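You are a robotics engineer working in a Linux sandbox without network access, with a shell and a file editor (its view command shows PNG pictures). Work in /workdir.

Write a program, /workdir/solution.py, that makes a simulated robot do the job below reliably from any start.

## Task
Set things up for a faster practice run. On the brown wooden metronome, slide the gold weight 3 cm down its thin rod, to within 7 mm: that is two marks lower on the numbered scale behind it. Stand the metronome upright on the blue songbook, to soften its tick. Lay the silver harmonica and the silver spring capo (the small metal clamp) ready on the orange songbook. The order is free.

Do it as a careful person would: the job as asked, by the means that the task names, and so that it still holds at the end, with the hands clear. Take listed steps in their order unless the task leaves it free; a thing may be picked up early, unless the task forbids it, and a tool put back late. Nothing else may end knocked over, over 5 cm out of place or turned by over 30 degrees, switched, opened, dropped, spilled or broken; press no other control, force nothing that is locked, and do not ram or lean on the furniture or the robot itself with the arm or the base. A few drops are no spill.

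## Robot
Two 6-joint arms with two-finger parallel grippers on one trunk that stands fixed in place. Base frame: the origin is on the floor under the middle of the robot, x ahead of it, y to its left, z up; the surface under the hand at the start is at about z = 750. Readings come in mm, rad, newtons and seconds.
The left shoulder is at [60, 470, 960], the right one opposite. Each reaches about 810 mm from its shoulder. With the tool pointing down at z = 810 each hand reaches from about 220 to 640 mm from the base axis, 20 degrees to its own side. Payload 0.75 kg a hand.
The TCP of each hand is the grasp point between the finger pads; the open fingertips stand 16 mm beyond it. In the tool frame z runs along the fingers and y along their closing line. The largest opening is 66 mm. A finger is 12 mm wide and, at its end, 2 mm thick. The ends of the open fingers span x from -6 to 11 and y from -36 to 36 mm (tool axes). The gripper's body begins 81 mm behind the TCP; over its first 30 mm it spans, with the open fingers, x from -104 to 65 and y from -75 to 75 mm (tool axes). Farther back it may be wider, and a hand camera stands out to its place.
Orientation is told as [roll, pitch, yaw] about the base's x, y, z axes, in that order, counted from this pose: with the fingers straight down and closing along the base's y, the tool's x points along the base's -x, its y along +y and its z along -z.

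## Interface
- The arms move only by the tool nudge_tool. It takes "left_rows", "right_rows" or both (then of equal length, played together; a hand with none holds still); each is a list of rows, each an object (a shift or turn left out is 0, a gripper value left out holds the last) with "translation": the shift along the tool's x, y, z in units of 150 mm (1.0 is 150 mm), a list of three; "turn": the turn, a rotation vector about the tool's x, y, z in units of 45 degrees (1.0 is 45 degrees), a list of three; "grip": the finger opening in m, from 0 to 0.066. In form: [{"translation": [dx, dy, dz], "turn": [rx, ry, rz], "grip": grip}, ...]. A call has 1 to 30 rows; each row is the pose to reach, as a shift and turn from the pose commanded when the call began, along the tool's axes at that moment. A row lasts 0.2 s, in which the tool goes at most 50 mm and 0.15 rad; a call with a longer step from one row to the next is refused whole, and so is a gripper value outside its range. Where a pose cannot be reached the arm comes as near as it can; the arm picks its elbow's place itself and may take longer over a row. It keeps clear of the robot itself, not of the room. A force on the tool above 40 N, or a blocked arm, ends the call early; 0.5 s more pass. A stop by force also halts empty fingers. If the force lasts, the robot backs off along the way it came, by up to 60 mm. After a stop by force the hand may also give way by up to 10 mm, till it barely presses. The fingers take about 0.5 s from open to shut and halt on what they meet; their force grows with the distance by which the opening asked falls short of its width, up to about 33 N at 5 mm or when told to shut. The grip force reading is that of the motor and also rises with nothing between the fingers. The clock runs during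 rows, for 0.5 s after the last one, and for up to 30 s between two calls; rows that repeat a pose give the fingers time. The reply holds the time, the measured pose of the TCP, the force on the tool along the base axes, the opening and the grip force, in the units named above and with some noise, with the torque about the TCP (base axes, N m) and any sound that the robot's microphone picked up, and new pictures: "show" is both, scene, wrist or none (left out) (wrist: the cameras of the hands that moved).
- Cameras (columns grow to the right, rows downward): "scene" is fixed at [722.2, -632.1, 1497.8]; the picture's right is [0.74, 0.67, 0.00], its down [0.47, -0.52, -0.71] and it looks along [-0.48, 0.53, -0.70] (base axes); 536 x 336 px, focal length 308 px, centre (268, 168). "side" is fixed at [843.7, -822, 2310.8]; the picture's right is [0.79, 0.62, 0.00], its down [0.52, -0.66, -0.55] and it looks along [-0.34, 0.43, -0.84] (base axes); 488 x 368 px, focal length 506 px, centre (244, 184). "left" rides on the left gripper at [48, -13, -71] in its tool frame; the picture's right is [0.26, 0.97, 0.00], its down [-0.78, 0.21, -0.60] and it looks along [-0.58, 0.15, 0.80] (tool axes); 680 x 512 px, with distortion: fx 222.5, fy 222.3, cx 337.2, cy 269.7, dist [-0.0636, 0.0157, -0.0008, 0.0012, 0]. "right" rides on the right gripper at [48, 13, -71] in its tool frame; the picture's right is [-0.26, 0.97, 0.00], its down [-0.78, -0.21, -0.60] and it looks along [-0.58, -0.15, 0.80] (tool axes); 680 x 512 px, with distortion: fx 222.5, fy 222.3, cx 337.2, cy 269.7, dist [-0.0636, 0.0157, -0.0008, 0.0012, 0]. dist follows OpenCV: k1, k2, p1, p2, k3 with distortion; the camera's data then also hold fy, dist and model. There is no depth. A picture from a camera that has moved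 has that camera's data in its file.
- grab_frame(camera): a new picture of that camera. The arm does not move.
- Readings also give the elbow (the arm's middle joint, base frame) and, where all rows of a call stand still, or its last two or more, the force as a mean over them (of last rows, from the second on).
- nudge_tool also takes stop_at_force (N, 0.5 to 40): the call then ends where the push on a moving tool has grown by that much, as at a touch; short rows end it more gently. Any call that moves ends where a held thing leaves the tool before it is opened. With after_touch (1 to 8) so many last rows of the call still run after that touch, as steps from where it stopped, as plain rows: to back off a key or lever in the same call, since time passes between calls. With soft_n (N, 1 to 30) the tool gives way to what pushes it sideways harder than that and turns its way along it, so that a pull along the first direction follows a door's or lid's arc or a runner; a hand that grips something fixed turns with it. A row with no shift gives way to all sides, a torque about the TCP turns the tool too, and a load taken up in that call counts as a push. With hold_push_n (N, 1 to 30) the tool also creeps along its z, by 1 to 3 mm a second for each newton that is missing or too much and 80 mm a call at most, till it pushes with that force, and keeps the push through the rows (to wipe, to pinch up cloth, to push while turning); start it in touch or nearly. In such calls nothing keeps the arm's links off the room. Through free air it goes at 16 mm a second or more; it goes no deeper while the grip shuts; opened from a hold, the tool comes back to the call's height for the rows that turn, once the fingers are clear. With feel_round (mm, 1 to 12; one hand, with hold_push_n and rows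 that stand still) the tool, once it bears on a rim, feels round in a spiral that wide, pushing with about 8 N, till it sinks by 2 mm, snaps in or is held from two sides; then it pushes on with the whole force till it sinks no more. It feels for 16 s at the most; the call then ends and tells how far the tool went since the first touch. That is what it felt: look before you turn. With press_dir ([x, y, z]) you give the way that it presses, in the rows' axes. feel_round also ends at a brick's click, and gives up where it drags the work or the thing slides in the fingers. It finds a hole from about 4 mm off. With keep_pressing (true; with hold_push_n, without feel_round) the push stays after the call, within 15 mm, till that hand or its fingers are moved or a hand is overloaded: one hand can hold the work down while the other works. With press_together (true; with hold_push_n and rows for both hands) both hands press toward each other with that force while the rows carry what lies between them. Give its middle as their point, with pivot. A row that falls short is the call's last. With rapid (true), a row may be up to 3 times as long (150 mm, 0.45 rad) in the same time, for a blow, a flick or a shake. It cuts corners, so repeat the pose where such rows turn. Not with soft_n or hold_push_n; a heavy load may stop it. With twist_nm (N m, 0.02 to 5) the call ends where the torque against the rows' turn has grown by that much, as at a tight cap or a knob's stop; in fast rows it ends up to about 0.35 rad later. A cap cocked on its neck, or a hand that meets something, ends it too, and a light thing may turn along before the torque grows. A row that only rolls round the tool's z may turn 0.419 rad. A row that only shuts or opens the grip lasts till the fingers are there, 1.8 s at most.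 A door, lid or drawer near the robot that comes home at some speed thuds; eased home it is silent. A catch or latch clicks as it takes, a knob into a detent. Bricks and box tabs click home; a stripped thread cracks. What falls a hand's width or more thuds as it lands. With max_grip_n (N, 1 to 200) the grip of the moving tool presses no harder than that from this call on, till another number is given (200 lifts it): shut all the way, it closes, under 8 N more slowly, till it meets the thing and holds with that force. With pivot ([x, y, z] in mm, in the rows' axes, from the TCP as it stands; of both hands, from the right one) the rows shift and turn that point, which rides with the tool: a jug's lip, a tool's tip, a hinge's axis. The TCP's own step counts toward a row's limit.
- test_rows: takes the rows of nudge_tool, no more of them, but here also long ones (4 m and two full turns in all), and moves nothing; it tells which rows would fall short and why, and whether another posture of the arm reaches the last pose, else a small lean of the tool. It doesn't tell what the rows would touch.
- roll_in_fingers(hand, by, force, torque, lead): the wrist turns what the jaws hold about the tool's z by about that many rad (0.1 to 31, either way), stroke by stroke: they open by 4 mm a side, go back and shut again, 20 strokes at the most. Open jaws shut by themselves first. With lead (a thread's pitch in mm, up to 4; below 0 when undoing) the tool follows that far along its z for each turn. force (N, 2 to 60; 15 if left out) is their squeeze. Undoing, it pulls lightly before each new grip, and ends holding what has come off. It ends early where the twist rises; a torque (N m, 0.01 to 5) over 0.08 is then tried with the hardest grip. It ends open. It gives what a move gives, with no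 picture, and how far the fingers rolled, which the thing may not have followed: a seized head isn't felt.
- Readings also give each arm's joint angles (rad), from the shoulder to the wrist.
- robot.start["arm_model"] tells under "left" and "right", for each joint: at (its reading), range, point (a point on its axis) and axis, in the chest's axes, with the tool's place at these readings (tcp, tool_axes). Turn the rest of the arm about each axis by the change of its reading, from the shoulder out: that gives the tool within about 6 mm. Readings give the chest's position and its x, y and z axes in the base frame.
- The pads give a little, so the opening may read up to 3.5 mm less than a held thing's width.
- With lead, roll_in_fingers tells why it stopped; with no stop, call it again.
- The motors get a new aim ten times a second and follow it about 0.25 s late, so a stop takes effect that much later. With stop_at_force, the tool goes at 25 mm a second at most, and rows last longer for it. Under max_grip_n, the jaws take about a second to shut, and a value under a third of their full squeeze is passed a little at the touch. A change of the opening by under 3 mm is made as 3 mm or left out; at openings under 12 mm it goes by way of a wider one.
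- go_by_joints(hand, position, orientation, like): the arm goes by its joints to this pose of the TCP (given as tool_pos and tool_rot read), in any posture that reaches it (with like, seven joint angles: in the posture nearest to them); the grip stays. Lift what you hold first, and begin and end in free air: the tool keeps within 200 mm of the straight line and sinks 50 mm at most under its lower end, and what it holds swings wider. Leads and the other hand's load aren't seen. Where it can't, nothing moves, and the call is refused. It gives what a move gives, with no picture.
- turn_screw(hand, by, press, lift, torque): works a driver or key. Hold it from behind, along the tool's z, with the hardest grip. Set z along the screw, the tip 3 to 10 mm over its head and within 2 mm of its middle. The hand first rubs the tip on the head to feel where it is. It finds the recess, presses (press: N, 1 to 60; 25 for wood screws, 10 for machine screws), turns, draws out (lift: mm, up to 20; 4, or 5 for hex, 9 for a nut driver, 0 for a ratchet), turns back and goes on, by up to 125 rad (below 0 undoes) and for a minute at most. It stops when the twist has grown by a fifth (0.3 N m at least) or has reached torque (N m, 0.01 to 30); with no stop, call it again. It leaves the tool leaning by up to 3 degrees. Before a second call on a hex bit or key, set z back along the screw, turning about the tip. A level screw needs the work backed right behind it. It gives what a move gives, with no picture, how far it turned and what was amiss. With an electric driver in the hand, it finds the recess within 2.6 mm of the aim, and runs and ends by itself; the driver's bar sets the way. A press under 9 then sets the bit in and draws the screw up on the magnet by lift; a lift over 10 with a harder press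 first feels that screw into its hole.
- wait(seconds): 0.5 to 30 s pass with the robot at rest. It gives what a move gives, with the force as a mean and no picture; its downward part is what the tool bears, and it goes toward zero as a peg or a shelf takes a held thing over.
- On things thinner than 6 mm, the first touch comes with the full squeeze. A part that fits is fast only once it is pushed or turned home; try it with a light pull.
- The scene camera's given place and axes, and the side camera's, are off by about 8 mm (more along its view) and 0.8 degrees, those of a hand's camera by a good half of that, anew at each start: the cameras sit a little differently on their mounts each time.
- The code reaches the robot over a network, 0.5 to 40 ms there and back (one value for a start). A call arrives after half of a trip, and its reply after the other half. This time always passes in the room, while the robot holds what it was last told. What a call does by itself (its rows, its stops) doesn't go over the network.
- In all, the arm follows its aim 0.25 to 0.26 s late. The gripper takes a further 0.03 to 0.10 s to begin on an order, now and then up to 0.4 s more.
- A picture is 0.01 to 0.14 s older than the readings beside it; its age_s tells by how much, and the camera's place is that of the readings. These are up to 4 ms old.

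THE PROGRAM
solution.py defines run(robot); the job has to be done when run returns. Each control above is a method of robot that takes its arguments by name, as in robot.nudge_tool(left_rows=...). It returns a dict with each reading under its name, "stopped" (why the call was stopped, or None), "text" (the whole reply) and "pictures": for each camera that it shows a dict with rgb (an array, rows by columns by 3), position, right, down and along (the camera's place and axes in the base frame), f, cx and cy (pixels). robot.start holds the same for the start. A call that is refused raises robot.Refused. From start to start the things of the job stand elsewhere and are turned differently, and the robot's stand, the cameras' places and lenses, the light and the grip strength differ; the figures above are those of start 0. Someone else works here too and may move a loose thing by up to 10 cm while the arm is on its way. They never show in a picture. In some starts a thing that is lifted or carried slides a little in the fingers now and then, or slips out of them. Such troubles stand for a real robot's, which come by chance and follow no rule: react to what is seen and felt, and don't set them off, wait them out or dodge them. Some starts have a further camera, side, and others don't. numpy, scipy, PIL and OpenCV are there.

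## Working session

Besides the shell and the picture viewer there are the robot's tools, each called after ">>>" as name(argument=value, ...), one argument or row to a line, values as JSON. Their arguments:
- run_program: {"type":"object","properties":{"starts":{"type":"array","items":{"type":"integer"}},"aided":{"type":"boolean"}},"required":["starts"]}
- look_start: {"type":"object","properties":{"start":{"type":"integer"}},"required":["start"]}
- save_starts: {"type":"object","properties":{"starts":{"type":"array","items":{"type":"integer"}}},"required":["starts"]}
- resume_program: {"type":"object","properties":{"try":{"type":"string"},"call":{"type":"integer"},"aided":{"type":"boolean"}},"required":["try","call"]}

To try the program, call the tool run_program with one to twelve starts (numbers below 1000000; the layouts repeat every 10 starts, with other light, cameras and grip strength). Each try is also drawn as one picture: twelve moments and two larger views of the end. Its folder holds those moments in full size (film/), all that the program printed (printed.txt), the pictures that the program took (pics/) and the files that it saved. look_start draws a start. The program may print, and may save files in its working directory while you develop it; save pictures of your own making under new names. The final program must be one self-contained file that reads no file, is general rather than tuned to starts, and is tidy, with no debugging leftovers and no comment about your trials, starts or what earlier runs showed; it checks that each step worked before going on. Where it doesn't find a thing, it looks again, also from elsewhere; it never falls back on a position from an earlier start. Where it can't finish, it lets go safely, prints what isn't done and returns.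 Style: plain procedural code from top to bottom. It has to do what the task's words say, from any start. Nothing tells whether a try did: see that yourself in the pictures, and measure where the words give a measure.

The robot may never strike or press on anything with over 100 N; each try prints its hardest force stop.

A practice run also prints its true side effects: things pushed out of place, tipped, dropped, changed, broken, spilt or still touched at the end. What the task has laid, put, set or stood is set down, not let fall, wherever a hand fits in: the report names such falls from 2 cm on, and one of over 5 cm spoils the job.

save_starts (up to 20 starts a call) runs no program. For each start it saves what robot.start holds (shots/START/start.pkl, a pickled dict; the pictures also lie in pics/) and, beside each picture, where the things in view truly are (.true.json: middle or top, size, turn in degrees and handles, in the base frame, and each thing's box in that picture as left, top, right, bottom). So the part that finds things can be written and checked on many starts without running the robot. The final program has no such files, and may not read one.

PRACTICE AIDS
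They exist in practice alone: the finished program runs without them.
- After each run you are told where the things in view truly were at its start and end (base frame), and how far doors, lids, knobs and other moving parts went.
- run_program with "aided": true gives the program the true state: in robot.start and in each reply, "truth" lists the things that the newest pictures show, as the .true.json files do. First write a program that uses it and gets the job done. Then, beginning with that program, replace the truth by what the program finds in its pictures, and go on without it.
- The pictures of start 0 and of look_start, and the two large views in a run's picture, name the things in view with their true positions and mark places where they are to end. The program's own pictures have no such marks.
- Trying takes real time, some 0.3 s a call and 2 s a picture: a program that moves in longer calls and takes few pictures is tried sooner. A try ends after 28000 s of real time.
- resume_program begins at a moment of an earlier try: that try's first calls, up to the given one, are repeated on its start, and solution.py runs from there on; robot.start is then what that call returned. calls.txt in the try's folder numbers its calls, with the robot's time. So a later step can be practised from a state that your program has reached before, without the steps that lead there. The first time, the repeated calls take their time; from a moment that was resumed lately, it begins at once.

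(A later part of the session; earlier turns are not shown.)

>>> run_program(
  starts=[0,1,3,4,7],
  aided=true,
)

```text
start 0: the program ran to its end; ended at 529 s after 256 calls; force stops 0; side effects: none; picture: runs/011_start0/film.png
truly, at the start (base frame, mm): harmonica middle [469.0, -384.0, 760.0], turned 39.0 degrees; songbook middle [440.0, -120.0, 756.0], turned -90.0 degrees; metronome weight middle [329.0, 340.0, 893.0], slid to -0.0 (shut -45.0, open 15.0); metronome middle [356.0, 350.0, 861.0], turned -69.0 degrees; songbook middle [453.0, 66.0, 756.0], turned -83.0 degrees; ukulele capo middle [344.0, -355.0, 755.0], turned -165.0 degrees; metronome winding key middle [388.0, 287.0, 800.0], turned to 0.0 degrees (shut 0.0, open 2880.0); metronome pendulum middle [329.0, 340.0, 779.0], turned to 0.0 degrees (shut -32.0, open 32.0); spruce ukulele a string middle [673.0, -97.0, 816.0], slid to 0.0 (shut 0.0, open 3.0); capo lever middle [320.0, -368.0, 755.0], turned to 0.0 degrees (shut 0.0, open -24.0); spruce ukulele e string middle [684.0, -97.0, 816.0], slid to 0.0 (shut 0.0, open 3.0); spruce ukulele c string middle [695.0, -97.0, 816.0], slid to 0.0 (shut 0.0, open 3.0); spruce ukulele g string middle [706.0, -97.0, 816.0], slid to 0.0 (shut 0.0, open 3.0); spruce ukulele middle [690.0, -89.0, 787.0], turned 180.0 degrees
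truly, at the end (base frame, mm): harmonica middle [479.0, -118.0, 772.0], turned 90.0 degrees; songbook middle [439.0, -120.0, 756.0], turned -90.0 degrees; metronome weight middle [449.0, 97.0, 870.0], slid to -34.2 (shut -45.0, open 15.0); metronome middle [454.0, 68.0, 873.0], turned -172.0 degrees; songbook middle [453.0, 66.0, 756.0], turned -83.0 degrees; ukulele capo middle [407.0, -99.0, 767.0], turned -93.0 degrees; capo lever middle [412.0, -127.0, 767.0], turned to 0.0 degrees (shut 0.0, open -24.0)
truly, parts that move: metronome weight slides from -45 (shut) to 15 (open) mm: -0 at the start, -34.2 to -0 on the way, -34.2 at the end; metronome winding key turns from 0 (shut) to 2880 (open) degrees: 0 at the start, 0 to 0 on the way, 0 at the end; metronome pendulum turns from -32 (shut) to 32 (open) degrees: 0 at the start, -1 to 4.1 on the way, 0.1 at the end; spruce ukulele a string slides from 0 (shut) to 3 (open) mm: 0 at the start, 0 to 0 on the way, 0 at the end; capo lever turns from 0 (shut) to -24 (open) degrees: 0 at the start, 0 to 0 on the way, 0 at the end; spruce ukulele e string slides from 0 (shut) to 3 (open) mm: 0 at the start, 0 to 0 on the way, 0 at the end; spruce ukulele c string slides from 0 (shut) to 3 (open) mm: 0 at the start, 0 to 0 on the way, 0 at the end; spruce ukulele g string slides from 0 (shut) to 3 (open) mm: 0 at the start, 0 to 0 on the way, 0 at the end
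Done.

start 1: the program ran to its end; ended at 517 s after 245 calls; force stops 0; side effects: none; picture: runs/011_start1/film.png
truly, at the start (base frame, mm): harmonica middle [471.0, -329.0, 760.0], turned 64.0 degrees; songbook middle [403.0, -155.0, 756.0], turned 94.0 degrees; metronome weight middle [357.0, 247.0, 893.0], slid to -0.0 (shut -45.0, open 15.0); metronome middle [386.0, 251.0, 861.0], turned -81.0 degrees; songbook middle [450.0, 80.0, 756.0], turned -90.0 degrees; ukulele capo middle [353.0, -376.0, 755.0], turned -65.0 degrees; capo lever middle [370.0, -398.0, 755.0], turned to 0.0 degrees (shut 0.0, open -24.0); metronome winding key middle [405.0, 184.0, 800.0], turned to 0.0 degrees (shut 0.0, open 2880.0); metronome pendulum middle [357.0, 247.0, 779.0], turned to -0.0 degrees (shut -32.0, open 32.0); spruce ukulele a string middle [673.0, -97.0, 816.0], slid to 0.0 (shut 0.0, open 3.0); spruce ukulele e string middle [684.0, -97.0, 816.0], slid to 0.0 (shut 0.0, open 3.0); spruce ukulele a string tuning peg middle [648.0, -327.0, 774.0], turned to 0.0 degrees (shut 0.0, open 360.0); spruce ukulele c string middle [695.0, -97.0, 816.0], slid to 0.0 (shut 0.0, open 3.0); spruce ukulele g string middle [706.0, -97.0, 816.0], slid to 0.0 (shut 0.0, open 3.0); spruce ukulele e string tuning peg middle [648.0, -361.0, 765.0], turned to 0.0 degrees (shut 0.0, open 360.0); spruce ukulele middle [690.0, -89.0, 787.0], turned 180.0 degrees
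truly, at the end (base frame, mm): harmonica middle [441.0, -150.0, 772.0], turned 94.0 degrees; songbook middle [400.0, -156.0, 756.0], turned 94.0 degrees; metronome weight middle [419.0, 85.0, 869.0], slid to -35.2 (shut -45.0, open 15.0); metronome middle [448.0, 81.0, 873.0], turned -99.0 degrees; songbook middle [450.0, 80.0, 756.0], turned -90.0 degrees; ukulele capo middle [360.0, -143.0, 767.0], turned -86.0 degrees; capo lever middle [368.0, -170.0, 767.0], turned to 0.0 degrees (shut 0.0, open -24.0)
truly, parts that move: metronome weight slides from -45 (shut) to 15 (open) mm: -0 at the start, -35.2 to -0 on the way, -35.2 at the end; capo lever turns from 0 (shut) to -24 (open) degrees: 0 at the start, 0 to 0 on the way, 0 at the end; metronome winding key turns from 0 (shut) to 2880 (open) degrees: 0 at the start, 0 to 0 on the way, 0 at the end; metronome pendulum turns from -32 (shut) to 32 (open) degrees: -0 at the start, -1.8 to 7.7 on the way, 0.6 at the end; spruce ukulele a string slides from 0 (shut) to 3 (open) mm: 0 at the start, 0 to 0 on the way, 0 at the end; spruce ukulele e string slides from 0 (shut) to 3 (open) mm: 0 at the start, 0 to 0 on the way, 0 at the end; spruce ukulele a string tuning peg turns from 0 (shut) to 360 (open) degrees: 0 at the start, 0 to 0 on the way, 0 at the end; spruce ukulele c string slides from 0 (shut) to 3 (open) mm: 0 at the start, 0 to 0 on the way, 0 at the end
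Done.

start 3: the program ran to its end; ended at 541 s after 256 calls; force stops 0; side effects: none; picture: runs/011_start3/film.png
truly, at the start (base frame, mm): harmonica middle [395.0, -390.0, 760.0], turned 94.0 degrees; songbook middle [356.0, -142.0, 756.0], turned -99.0 degrees; metronome weight middle [358.0, 307.0, 893.0], slid to -0.0 (shut -45.0, open 15.0); metronome middle [330.0, 299.0, 861.0], turned 106.0 degrees; songbook middle [384.0, 42.0, 756.0], turned -91.0 degrees; ukulele capo middle [304.0, -424.0, 755.0], turned 54.0 degrees; spruce ukulele a string middle [623.0, -147.0, 816.0], slid to 0.0 (shut 0.0, open 3.0); metronome pendulum middle [358.0, 307.0, 779.0], turned to -0.0 degrees (shut -32.0, open 32.0); capo lever middle [314.0, -398.0, 755.0], turned to 0.0 degrees (shut 0.0, open -24.0); spruce ukulele e string middle [634.0, -147.0, 816.0], slid to 0.0 (shut 0.0, open 3.0); spruce ukulele c string middle [645.0, -147.0, 816.0], slid to 0.0 (shut 0.0, open 3.0); metronome winding key middle [303.0, 364.0, 800.0], turned to 0.0 degrees (shut 0.0, open 2880.0); spruce ukulele g string middle [656.0, -147.0, 816.0], slid to 0.0 (shut 0.0, open 3.0); spruce ukulele a string tuning peg middle [598.0, -377.0, 774.0], turned to 0.0 degrees (shut 0.0, open 360.0); spruce ukulele middle [640.0, -139.0, 787.0], turned 180.0 degrees; spruce ukulele e string tuning peg middle [598.0, -411.0, 765.0], turned to 0.0 degrees (shut 0.0, open 360.0)
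truly, at the end (base frame, mm): harmonica middle [393.0, -148.0, 772.0], turned 81.0 degrees; songbook middle [354.0, -142.0, 756.0], turned -99.0 degrees; metronome weight middle [386.0, 75.0, 872.0], slid to -32.6 (shut -45.0, open 15.0); metronome middle [385.0, 46.0, 873.0], turned 179.0 degrees; songbook middle [384.0, 42.0, 756.0], turned -91.0 degrees; ukulele capo middle [312.0, -152.0, 767.0], turned 79.0 degrees; spruce ukulele a string tuning peg middle [598.0, -377.0, 774.0], turned to 0.0 degrees (shut 0.0, open 360.0); spruce ukulele e string tuning peg middle [598.0, -411.0, 765.0], turned to 0.0 degrees (shut 0.0, open 360.0); instrument cleaner spray middle [650.0, 480.0, 862.0], turned -78.0 degrees; capo lever middle [310.0, -124.0, 767.0], turned to 0.0 degrees (shut 0.0, open -24.0)
truly, parts that move: metronome weight slides from -45 (shut) to 15 (open) mm: -0 at the start, -32.6 to -0 on the way, -32.6 at the end; spruce ukulele a string slides from 0 (shut) to 3 (open) mm: 0 at the start, 0 to 0 on the way, 0 at the end; metronome pendulum turns from -32 (shut) to 32 (open) degrees: -0 at the start, -3 to 0.6 on the way, -0.8 at the end; capo lever turns from 0 (shut) to -24 (open) degrees: 0 at the start, 0 to 0 on the way, 0 at the end; spruce ukulele e string slides from 0 (shut) to 3 (open) mm: 0 at the start, 0 to 0 on the way, 0 at the end; spruce ukulele c string slides from 0 (shut) to 3 (open) mm: 0 at the start, 0 to 0 on the way, 0 at the end; metronome winding key turns from 0 (shut) to 2880 (open) degrees: 0 at the start, 0 to 0 on the way, 0 at the end; spruce ukulele g string slides from 0 (shut) to 3 (open) mm: 0 at the start, 0 to 0 on the way, 0 at the end
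Done.

start 4: the program ran to its end; ended at 531 s after 246 calls; force stops 0; side effects: none; picture: runs/011_start4/film.png
truly, at the start (base frame, mm): harmonica middle [450.0, -316.0, 760.0], turned 41.0 degrees; songbook middle [404.0, -139.0, 756.0], turned 91.0 degrees; metronome weight middle [334.0, 259.0, 893.0], slid to -0.0 (shut -45.0, open 15.0); metronome middle [363.0, 262.0, 861.0], turned -85.0 degrees; songbook middle [331.0, 77.0, 756.0], turned 87.0 degrees; ukulele capo middle [307.0, -337.0, 755.0], turned -150.0 degrees; metronome winding key middle [377.0, 193.0, 800.0], turned to 0.0 degrees (shut 0.0, open 2880.0); metronome pendulum middle [334.0, 259.0, 779.0], turned to -0.0 degrees (shut -32.0, open 32.0); capo lever middle [287.0, -356.0, 755.0], turned to 0.0 degrees (shut 0.0, open -24.0); spruce ukulele a string middle [623.0, -97.0, 816.0], slid to 0.0 (shut 0.0, open 3.0); spruce ukulele e string middle [634.0, -97.0, 816.0], slid to 0.0 (shut 0.0, open 3.0); spruce ukulele c string middle [645.0, -97.0, 816.0], slid to 0.0 (shut 0.0, open 3.0); spruce ukulele middle [640.0, -89.0, 787.0], turned 180.0 degrees; spruce ukulele g string middle [656.0, -97.0, 816.0], slid to 0.0 (shut 0.0, open 3.0); spruce ukulele a string tuning peg middle [598.0, -327.0, 774.0], turned to 0.0 degrees (shut 0.0, open 360.0); spruce ukulele e string tuning peg middle [598.0, -361.0, 765.0], turned to 0.0 degrees (shut 0.0, open 360.0)
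truly, at the end (base frame, mm): harmonica middle [441.0, -139.0, 772.0], turned 89.0 degrees; songbook middle [400.0, -140.0, 756.0], turned 92.0 degrees; metronome weight middle [306.0, 78.0, 871.0], slid to -33.2 (shut -45.0, open 15.0); metronome middle [335.0, 77.0, 873.0], turned -92.0 degrees; songbook middle [331.0, 77.0, 756.0], turned 87.0 degrees; ukulele capo middle [362.0, -123.0, 767.0], turned -92.0 degrees; instrument cleaner spray trigger middle [644.0, 560.0, 930.0], turned to -0.0 degrees (shut 0.0, open 20.0); instrument cleaner spray middle [650.0, 530.0, 862.0], turned -78.0 degrees; capo lever middle [368.0, -151.0, 767.0], turned to 0.0 degrees (shut 0.0, open -24.0); spruce ukulele e string tuning peg middle [598.0, -361.0, 765.0], turned to 0.0 degrees (shut 0.0, open 360.0); spruce ukulele a string tuning peg middle [598.0, -327.0, 774.0], turned to 0.0 degrees (shut 0.0, open 360.0)
truly, parts that move: metronome weight slides from -45 (shut) to 15 (open) mm: -0 at the start, -33.2 to -0 on the way, -33.2 at the end; metronome winding key turns from 0 (shut) to 2880 (open) degrees: 0 at the start, 0 to 0 on the way, 0 at the end; metronome pendulum turns from -32 (shut) to 32 (open) degrees: -0 at the start, -1 to 6.8 on the way, 0.6 at the end; capo lever turns from 0 (shut) to -24 (open) degrees: 0 at the start, 0 to 0 on the way, 0 at the end; spruce ukulele a string slides from 0 (shut) to 3 (open) mm: 0 at the start, 0 to 0 on the way, 0 at the end; spruce ukulele e string slides from 0 (shut) to 3 (open) mm: 0 at the start, 0 to 0 on the way, 0 at the end; spruce ukulele c string slides from 0 (shut) to 3 (open) mm: 0 at the start, 0 to 0 on the way, 0 at the end; spruce ukulele g string slides from 0 (shut) to 3 (open) mm: 0 at the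 start, 0 to 0 on the way, 0 at the end
Done.

start 7: the program ran to its end; ended at 493 s after 250 calls; force stops 0; side effects: none; picture: runs/011_start7/film.png
truly, at the start (base frame, mm): harmonica middle [364.0, -372.0, 760.0], turned 38.0 degrees; songbook middle [440.0, -120.0, 756.0], turned -90.0 degrees; metronome weight middle [426.0, 314.0, 893.0], slid to -0.0 (shut -45.0, open 15.0); metronome middle [451.0, 299.0, 861.0], turned -121.0 degrees; songbook middle [397.0, 87.0, 756.0], turned 115.0 degrees; ukulele capo middle [346.0, -270.0, 755.0], turned -80.0 degrees; metronome winding key middle [423.0, 235.0, 800.0], turned to 0.0 degrees (shut 0.0, open 2880.0); metronome pendulum middle [427.0, 314.0, 779.0], turned to -0.0 degrees (shut -32.0, open 32.0); capo lever middle [357.0, -296.0, 755.0], turned to 0.0 degrees (shut 0.0, open -24.0)
truly, at the end (base frame, mm): harmonica middle [398.0, -114.0, 772.0], turned 89.0 degrees; songbook middle [440.0, -115.0, 756.0], turned -90.0 degrees; metronome weight middle [371.0, 73.0, 871.0], slid to -33.8 (shut -45.0, open 15.0); metronome middle [397.0, 86.0, 873.0], turned -64.0 degrees; songbook middle [397.0, 87.0, 756.0], turned 115.0 degrees; ukulele capo middle [484.0, -102.0, 767.0], turned -89.0 degrees; instrument cleaner spray trigger middle [694.0, 560.0, 930.0], turned to -0.0 degrees (shut 0.0, open 20.0)
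truly, parts that move: metronome weight slides from -45 (shut) to 15 (open) mm: -0 at the start, -33.8 to -0 on the way, -33.8 at the end; metronome winding key turns from 0 (shut) to 2880 (open) degrees: 0 at the start, 0 to 0 on the way, 0 at the end; metronome pendulum turns from -32 (shut) to 32 (open) degrees: -0 at the start, -1.1 to 5.6 on the way, 0.7 at the end; capo lever turns from 0 (shut) to -24 (open) degrees: 0 at the start, 0 to 0 on the way, 0 at the end; instrument cleaner spray trigger turns from 0 (shut) to 20 (open) degrees: -0 at the start, -0 to -0 on the way, -0 at the end; spruce ukulele a string slides from 0 (shut) to 3 (open) mm: 0 at the start, 0 to 0 on the way, 0 at the end; spruce ukulele e string slides from 0 (shut) to 3 (open) mm: 0 at the start, 0 to 0 on the way, 0 at the end; spruce ukulele c string slides from 0 (shut) to 3 (open) mm: 0 at the start, 0 to 0 on the way, 0 at the end
Done.
```

```bash
cd /workdir/dev; ls; cat mk.sh; python3 an.py 011 | head -120
```

```text
P.pkl
ag.pkl
an.py
ba.py
base.py
cal1.pkl
cal1.py
cal2.py
cal3.py
cals.pkl
cals1.pkl
cals2.pkl
cams.py
drop.py
ed.py
final.py
fing.py
fitm.py
fr1.py
hooks.py
kin.py
l.txt
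lg.py
mk.sh
mont.py
o1.txt
o2.txt
off.py
old
p1_arm.py
p2_shapes.py
p3_see.py
p4_job.py
r.txt
rec.py
res_008_start0.pkl
res_009_start5.pkl
summ.py
t1.py
t10.py
t11.py
t12.py
t13.py
t14.py
t15.py
t16.py
t17.py
t18.py
t19.py
t2.py
t20.py
t21.py
t22.py
t3.py
t4.py
t5.py
t6.py
t7.py
t8.py
t9.py
v1
vis0.py
x1.py
cd /workdir/dev
cat p1_arm.py p2_shapes.py p3_see.py p4_job.py > final.py
if [ "$1" = final ]; then cp final.py ../solution.py; else cat final.py rec.py hooks.py $1 > ../solution.py; fi
python3 -m pyflakes final.py 2>/dev/null; python3 -c "import ast;ast.parse(open('/workdir/solution.py').read())"
011_start0 257 Done. | cap h-3..33 end-2 tilt14 F12 ; har h0..39 end0 tilt8 F9 ; met h0..38 end0 tilt7 F-2 | grips 25.4/33 27.0/33 25.7/32 27.0/33 49.1/33 49.7/33 17.8/9 Fz [10, 4, 7, 4, 6, -1] minedge 0.61 |
011_start1 246 Done. | har h0..40 end0 tilt8 F3 ; cap h-2..33 end-4 tilt17 F11 ; met h5..38 end0 tilt5 F7 | grips 27.2/32 26.3/32 27.2/33 26.0/33 49.3/32 49.1/33 17.6/9 Fz [3, 4, 7, 4, 9, 9] minedge 0.6 | 30:take capo 36:track capo(0.03,0.00,1.00)
011_start3 257 Done. | cap h-9..32 end-7 tilt12 F12 ; har h0..37 end0 tilt8 F14 ; met h0..38 end0 tilt7 F12 | grips 25.5/27 27.3/27 25.0/28 27.0/28 49.1/27 49.4/27 17.7/10 Fz [8, 8, 7, 6, 5, 10] minedge 0.55 |
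011_start4 247 Done. | cap h-3..30 end-4 tilt11 F11 ; har h12..38 end0 tilt1 F13 ; met h5..37 end0 tilt4 F12 | grips 26.0/32 27.1/33 25.3/32 27.5/32 49.1/32 49.1/32 17.8/9 Fz [13, 9, 4, 4, 7, 8] minedge 0.56 |
011_start7 251 Done. | cap h-3..32 end-3 tilt17 F11 ; har h0..39 end0 tilt8 F8 ; met h2..39 end0 tilt5 F8 | grips 25.3/33 27.0/33 8.1/33 27.2/32 47.9/33 49.0/33 17.9/9 Fz [5, 7, 6, 11, 1, 6] minedge 0.68 |
```

```bash
cd /workdir/dev; cat p4_job.py
```

```text
# The least sum of edge and colour agreement at which a thing counts as found.
CONVINCING = {"blue book": 1.25, "orange book": 1.25, "metronome": 1.1, "harmonica": 1.45, "capo": 1.35, "weight": 0.95}
# Places to look from: the shift of the point looked at, outward and to the arm's side, and the hand's heading.
LOOKOUTS = ((0, 0, 0.0), (100, 0, -0.6), (-70, 0, 0.5), (0, 120, -1.4), (0, -120, 1.2))
# Headings and leans from which an arm looks at a book to calibrate itself.
CAL_LOOKS = np.radians([(-20, 10), (-45, 30), (-80, 15), (-100, 35), (-50, 42), (0, 30), (40, 5), (90, -10), (-140, -5)])


def within_reach(arm, position, axes):
    """The position, moved level toward the shoulder until the arm no longer has to overstretch."""
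    inward = (shoulder(arm["hand"]) - position) * [1, 1, 0]
    for _ in range(30):
        if joints_for(arm, position, axes)[2] > JOINT_LOW[2]:
            break
        position = position + 10 * inward / np.linalg.norm(inward)
    return position


def travel(arm, position, axes, **options):
    """Rise above the things and go over there, or as near as the arm reaches. False if it cannot."""
    here, turned = tool_pose(arm)
    above = within_reach(arm, np.r_[here[:2], TRAVEL_Z], upright(turned))
    if here[2] < TRAVEL_Z - 10 and not glide(arm, above, upright(turned), step=28):
        return False
    return swing(arm, within_reach(arm, position, axes), axes, **options)


def park(arm):
    return travel(arm, np.array([300.0, 450.0 * SIDE[arm["hand"]], TRAVEL_Z + 30]), tool_axes(0))


def look_at(arm, target, heading, lean, height=TRAVEL_Z):
    """A view from above with the target just past the fingertips, or None if the arm cannot get there."""
    axes = tool_axes(heading, lean)
    sight = axes @ [-0.1, 0, 1]
    position = target[:3] - axes @ mount(arm["hand"], arm["cal"])[0]
    position = position + sight * (height - position[2]) / sight[2]
    return look(arm) if travel(arm, position, axes, grip=30, rest=1) else None


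def find(arm, name):
    """Look for a thing: where it was last seen, then over this arm's part of the table, from several places."""
    side, tall = SIDE[arm["hand"]], name == "metronome"
    regions = [np.array([420.0, side * y, arm["table"]]) for y in ((100, 330) if name in BOOKS else (330, 100))]
    tries = [(region, 230, lookout) for region in regions for lookout in LOOKOUTS]
    if name in arm["things"]:
        last = arm["things"].pop(name)[:3]
        tries = [(last, 140, lookout) for lookout in LOOKOUTS[:3]] + tries
    for centre, span, (outward, sideways, heading) in tries:
        view = look_at(arm, centre + [outward, side * sideways, 120 * tall], side * heading, 0.1, TRAVEL_Z + 30 * tall)
        if view is None:
            continue
        pose = search(arm, view, name, centre, span)
        edge, colour, shown = agreement(view, name, pose)
        if edge + colour > CONVINCING[name] and shown > 0.8:
            arm["things"][name] = pose
            fit(arm, [view], name, (3, 2))
            return True
    return False


def track(arm, name):
    """Look at a thing from where the hand is and refine its pose. The view, or None if it is not where it was."""
    view, before = look(arm), arm["things"][name]
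    fit(arm, [view], name, (9, 6, 4, 3, 2))
    pose = arm["things"][name]
    if agreement(view, name, pose)[0] > 0.4 and np.linalg.norm(pose[:2] - before[:2]) < 12:
        return view
    arm["things"][name] = before
    return None


def calibrate(arm, book):
    """Learn the arm's joint offsets and its camera's mount from views of a book and of the fingers."""
    for _ in range(3):
        arm.update(cal=np.zeros(12), table=TABLE_Z)
        if not find(arm, book):
            return False
        pose, views = arm["things"][book], []
        for heading, lean in CAL_LOOKS:
            view = look_at(arm, pose, SIDE[arm["hand"]] * heading, lean)
            if view is not None:
                seen = search(arm, view, book, pose, 75)
                seen[3] = pose[3] + wrap(seen[3] - pose[3], np.pi)
                shift = to_base(pose, to_own(seen, view["eye"])) - view["eye"]
                view["slack"] = np.r_[0, 0, pose[3] - seen[3], shift]
                if agreement(view, book, seen)[0] > 0.4 and abs(view["slack"][2]) < 0.25:
                    views.append(view)
        for reaches in ((8, 8, 6, 6), (6, 4, 4, 3, 2), (3, 2, 2)):
            if len(views) < 7:
                break
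            fit(arm, views, book, reaches, calibrate=True)
            strain = [abs(view["slack"] / VIEW_SPREAD).max() for view in views]
            if max(strain) > 5:
                views.pop(np.argmax(strain))
            for view in views:
                view["slack"] = np.zeros(6)
                mask_fingers(arm, view)
        else:
            if max(strain) <= 5 and np.median([agreement(view, book, arm["things"][book])[0] for view in views]) > 0.8:
                return True
    return False


# ---------------------------------------------------------------- the weight

SLIDE = 30.0
ROD_Y, PINCH_Y = -29.0, -27.5
PINCH_LEANS = np.radians([55, 45, 65])
PINCH_OPENING, WEIGHT_WIDTH = 34.0, 17.0


def pinch_pose(pose, lean, height, back=0.0, aside=0.0):
    """The pose of the TCP with the fingertips beside the metronome's rod at this height, or `back` from there."""
    axes = tool_axes(pose[3] + np.pi / 2, lean)
    return to_base(pose, [aside, PINCH_Y - back, height]) - axes @ FINGERTIP, axes


def pinch_ease(arm, pose, lean):
    """How far the joints stay from their limits on the way to the weight of a metronome at this pose."""
    return margin([joints_for(arm, *pinch_pose(pose, lean, height, back))
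                   for height, back in ((270, 60), (185, 40), (145, 0), (105, 0))])


def find_weight(arm):
    """Look at the metronome's front. The middle of the weight in the metronome's frame, or None."""
    view = track(arm, "metronome")
    if view is None:
        return None
    pose = arm["things"]["metronome"]
    own = np.mgrid[-14:14.1:0.5, ROD_Y:ROD_Y + 1, 85:175:0.5].reshape(3, -1).T
    poses = np.c_[to_base(pose, own), np.tile(pose[3:], (len(own), 1))]
    edge, colour, _ = rate(view, feature_map(view, "weight", 1), "weight", poses, 100)
    best = np.argmax(edge + 0.7 * colour)
    return own[best] if edge[best] + colour[best] > CONVINCING["weight"] else None


def pinch(arm, lean, weight):
    """Bring the fingers to both sides of the weight, looking at it on the way, and shut them gently on it."""
    seen = weight
    for above, back in ((27, 12), (17, 0), (-1, 0)):
        pose = pinch_pose(arm["things"]["metronome"], lean, weight[2] + above, back, seen[0])
        seen = find_weight(arm) if glide(arm, *pose, step=8, within=1.2, rest=1) else None
        if seen is None or abs(seen[2] - weight[2]) > 4:
            return False
    return abs(set_grip(arm, 0, max_grip_n=12) - WEIGHT_WIDTH) < 4


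def slide_weight(arm, goal):
    """Slide the weight to its goal on the rod, which is set when the weight is first seen.

    Returns that goal and whether the weight was last seen at it.
    """
    things, there = arm["things"], False
    lean = max(PINCH_LEANS, key=lambda lean: min(pinch_ease(arm, things["metronome"], lean), 0.2))
    if pinch_ease(arm, things["metronome"], lean) < 0:
        return goal, False
    if not travel(arm, *pinch_pose(things["metronome"], lean, 270, 60), grip=PINCH_OPENING):
        return goal, False
    for _ in range(4):
        facing = glide(arm, *pinch_pose(things["metronome"], lean, 185, 40), step=8, rest=1)
        weight = find_weight(arm) if facing else None
        if weight is None:
            break
        goal = weight[2] - SLIDE if goal is None else goal
        there = abs(weight[2] - goal) < 3
        if there:
            break
        if pinch(arm, lean, weight):
            glide(arm, tool_pose(arm)[0] + (goal - weight[2]) * UP, step=3, within=2, rest=1)
        set_grip(arm, PINCH_OPENING)
        position, axes = tool_pose(arm)
        glide(arm, position - 35 * axes[:, 2], step=8)
    glide(arm, *pinch_pose(things["metronome"], lean, 270, 60))
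    return goal, there


# ---------------------------------------------------------------- carrying

# Ways to take a thing, in its own frame: where the fingertips go, the hand's heading, the thing's width there,
# and how little that way is liked.
GRIPS = {"harmonica": [((0, 0, 4), 0, 27, 0), ((22, 0, 4), 0, 27, 1), ((-22, 0, 4), 0, 27, 1), ((0, 0, 12), 0, 27, 3)],
         "capo": [((-22, 2.5, 0.5), 0, 26, 0), ((7, -33, 0.5), 1.75, 8, 3)],
         "metronome": [((0, -1, 165), np.pi / 2, 48, 0)]}
GRIP_LEANS = np.radians([0, 12, -12, 24, -24, 34, -34])
# How much wider than the thing the fingers open.
GRIP_ROOM = 18.0
# Things are carried this low over the table so that they take no harm if they slip out.
CARRY_HEIGHT = 32.0
# How much narrower the metronome gets per mm of its height.
TAPER = 0.39
HAND_BODY = block((-260, -115, 105, -90, 90), (-70, -115, 105, -90, 90))


def grips_for(name):
    """All grips on a thing: the TCP's pose in the thing's frame, the widths shut and open, how little it is liked."""
    grips = []
    for point, heading, width, cost in GRIPS[name]:
        for flip in (0, np.pi):
            for lean in GRIP_LEANS:
                axes = tool_axes(heading + flip, lean)
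                grips.append({"position": point + 5 * abs(np.sin(lean)) * UP - axes @ FINGERTIP, "axes": axes,
                              "width": width, "open": width + GRIP_ROOM, "cost": cost + 2 * abs(lean)})
    return grips


def grip_pose(pose, grip, above=0.0):
    return to_base(pose, grip["position"]) + above * UP, attitude(pose) @ grip["axes"]


def points_of_others(arm, name, among=SHAPES):
    things = arm["things"]
    return np.concatenate([np.zeros((0, 3))] + [to_base(things[other], SHAPES[other]["points"])
                                                for other in things if other != name and other in among])


def hand_clear(others, grip, position, axes):
    """Whether the hand can come down to this pose and shut without meeting any of the other points."""
    blocks = finger_blocks(grip["open"], 2) + finger_blocks(grip["width"] + 6, 2) + [HAND_BODY]
    others = (others - position - 4 * UP) @ axes
    return not hidden([planes(corners) for corners in blocks], others, -9999 * UP @ axes).any()


def gap_to_others(arm, name, pose):
    """How near a thing at this pose comes to the other things that are to be carried, seen from above."""
    own, others = to_base(pose, SHAPES[name]["points"])[::2, :2], points_of_others(arm, name, GRIPS)[::2, :2]
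    return np.linalg.norm(own[:, None] - others, axis=2).min(initial=99)


def well_placed(arm, name, pose, book, spare=0.0):
    """Whether a thing lies wholly on the book, apart from the others, and the metronome with its weight in reach."""
    foot = to_own(arm["things"][book], to_base(pose, SHAPES[name]["points"]))
    if (abs(foot[:, :2]) > BOOK_HALF - spare).any() or gap_to_others(arm, name, pose) < 3 + spare:
        return False
    return name != "metronome" or max(pinch_ease(arm, pose, lean) for lean in PINCH_LEANS) > spare / 100


def places(arm, name, book):
    """Poses on the book at which a thing would be well placed, each with how little it is liked."""
    points, under, options = SHAPES[name]["points"], arm["things"][book], []
    middle = (points.min(0) + points.max(0)) / 2 * [1, 1, 0]
    tall = name == "metronome"
    for along in (0,) if tall else (-40, 40, -58, 58, -80, 80):
        for yaw in np.radians([0, 90, 180, 270]):
            for skew in (0, -0.15, 0.15) if tall else (0,):
                pose = np.r_[to_base(under, [0, along, BOOK_HEIGHT]), under[3] + yaw + skew, 0, 0]
                pose[:3] = to_base(pose, -middle)
                if not well_placed(arm, name, pose, book, 7):
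                    continue
                if tall:
                    cost = abs(skew) + 4 * max(0.3 - max(pinch_ease(arm, pose, lean) for lean in PINCH_LEANS), 0)
                else:
                    cost = abs(along) / 40 + 2 * abs(np.sin(yaw)) + max(25 - gap_to_others(arm, name, pose), 0) / 10
                options.append((pose, cost))
    return options


def carry_path(arm, start, goal, step):
    """Joint angles for carrying from one pose to another, turning the way that the wrist can, or None."""
    (p0, r0), (p1, r1) = start, goal
    spin = turn_vector(r1 @ r0.T)
    bend = (p0 + p1) / 2 - [abs(p1[0] - p0[0]) / 4, 0, 0]
    for spin in (spin, spin * (1 - 2 * np.pi / (np.linalg.norm(spin) + 1e-9))):
        midway = bend, turn(spin / 2) @ r0
        path = np.r_[straight_path(arm, start, midway, step, spin / 2), straight_path(arm, midway, goal, step, spin / 2)]
        if margin(np.r_[[joints_for(arm, *start)], path]) > -0.02:
            return path
    return None


def carry_pose(arm, pose, grip):
    """The pose of the TCP that holds a thing level at the carrying height over this pose."""
    return grip_pose(np.r_[pose[:2], arm["table"] + CARRY_HEIGHT, pose[3], 0, 0], grip)


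def plan_carry(arm, name, book, grips):
    """Of these grips and the free places on the book, the pair that suits the arm best, or None."""
    pose, others, plans = arm["things"][name], points_of_others(arm, name), []
    goals = places(arm, name, book)
    for grip in [grip for grip in grips if hand_clear(others, grip, *grip_pose(pose, grip))]:
        for goal, cost in goals:
            ends = np.array([joints_for(arm, *grip_pose(end, grip, above)) for end in (pose, goal) for above in (0, 70)])
            ease = min(margin(joints) for joints in ends)
            if ease > 0:
                cost += grip["cost"] + 4 * max(0.2 - ease, 0) + 0.1 * abs(ends[0] - ends[2]).max()
                plans.append((cost, grip, goal))
    for _, grip, goal in sorted(plans, key=lambda plan: plan[0]):
        path = carry_path(arm, carry_pose(arm, pose, grip), carry_pose(arm, goal, grip), 40)
        if path is not None and hand_clear(others, grip, *grip_pose(goal, grip)) and all(
                hand_clear(others, grip, *forward(arm["hand"], joints + arm["cal"][:6])) for joints in path):
            return grip, goal
    return None


def holding(arm, grip):
    squeezing = arm["reply"][arm["hand"] + "_gripper_force"] > 8
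    return squeezing and 0.65 * grip["width"] < opening(arm) < grip["width"] + 6


def take(arm, name, grip):
    """Come down on a thing, looking at it all the way, and shut the fingers on it."""
    things = arm["things"]
    position, axes = grip_pose(things[name], grip)
    if not travel(arm, np.r_[position[:2], TRAVEL_Z], upright(axes), grip=grip["open"]):
        return False
    for above, within in ((80, None), (58 if name == "metronome" else 28, 2.5), (6, 1.5)):
        position, axes = grip_pose(things[name], grip, above)
        if not (glide(arm, position, axes, step=20 if within is None else 8, within=within, rest=1) and track(arm, name)):
            return False
    position, axes = grip_pose(things[name], grip)
    if np.linalg.norm((position - tool_pose(arm)[0])[:2]) > 7:
        return False
    glide(arm, position, axes, step=2, rest=1, touch=True)
    set_grip(arm, 0, max_grip_n=200)
    return holding(arm, grip)


def move_held(arm, name, grip, goal):
    """Lift what the fingers hold, carry it low and set it down: at the goal, or where the way is barred."""
    first_width = opening(arm)

    def sunk():
        return max(first_width - opening(arm), 0) / TAPER * (name == "metronome")

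    position, axes = carry_pose(arm, goal, grip)
    going = glide(arm, *carry_pose(arm, arm["things"][name], grip), step=6, within=3)
    for _ in range(30):
        if not holding(arm, grip):
            return
        here = tool_pose(arm)
        path = carry_path(arm, (np.r_[here[0][:2], position[2] + sunk()], here[1]), (position + sunk() * UP, axes), 12)
        going = going and path is not None and play(arm, path[:6])
        if not going or len(path) <= 6:
            break
    if holding(arm, grip):
        position, axes = grip_pose(goal, grip, sunk())
        if not going:
            position[:2], axes = tool_pose(arm)[0][:2], tool_pose(arm)[1]
        glide(arm, position + 9 * UP, axes, step=4, rest=1)
        glide(arm, position - 2 * UP, axes, step=3, rest=1, touch=True)


def carry(arm, name, book, grips):
    """Try once to move a thing onto the book, ending with the fingers clear. False if there is no way to."""
    plan = plan_carry(arm, name, book, grips)
    if plan is None:
        return False
    grip, goal = plan
    grip["cost"] += 0.5
    if take(arm, name, grip):
        move_held(arm, name, grip, goal)
        arm["things"][name][:2] = tool_pose(arm)[0][:2]
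    set_grip(arm, grip["open"])
    glide(arm, tool_pose(arm)[0] + 65 * UP, step=12)
    return True


def bring(arm, names, book):
    """Carry things onto a book until all are seen to be well placed there. Returns those that are not."""
    grips = {name: grips_for(name) for name in names}
    for attempts_left in range(10, -1, -1):
        if not find(arm, book):
            return list(names)
        seen = [name for name in names if find(arm, name)]
        placed = [name for name in seen if well_placed(arm, name, arm["things"][name], book)]
        astray = sorted(set(seen) - set(placed), reverse=attempts_left % 2)
        if not (attempts_left and any(carry(arm, name, book, grips[name]) for name in astray)):
            return [name for name in names if name not in placed]


# ---------------------------------------------------------------- the job

def run(robot):
    things = {}
    left, right = new_arm(robot, "left", things), new_arm(robot, "right", things)
    small, tall = ["capo", "harmonica"], ["metronome"]
    off_orange, off_blue, goal, slid = small, tall, None, False

    park(left)
    right_ready = calibrate(right, "orange book")
    if right_ready:
        bring(right, small, "orange book")
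    park(right)

    if calibrate(left, "blue book"):
        off_blue = bring(left, tall, "blue book")
        for _ in range(3):
            if slid or "metronome" not in things:
                break
            goal, slid = slide_weight(left, goal)
            off_blue = bring(left, tall, "blue book")
    park(left)

    if right_ready:
        off_orange = bring(right, small, "orange book")
        park(right)

    undone = [f"the {name} is not seen on the orange songbook" for name in off_orange]
    undone += [f"the {name} is not seen on the blue songbook" for name in off_blue]
    undone += [] if slid else ["the weight is not seen two marks lower"]
    print("Not done: " + "; ".join(undone) + "." if undone else "Done.")
```

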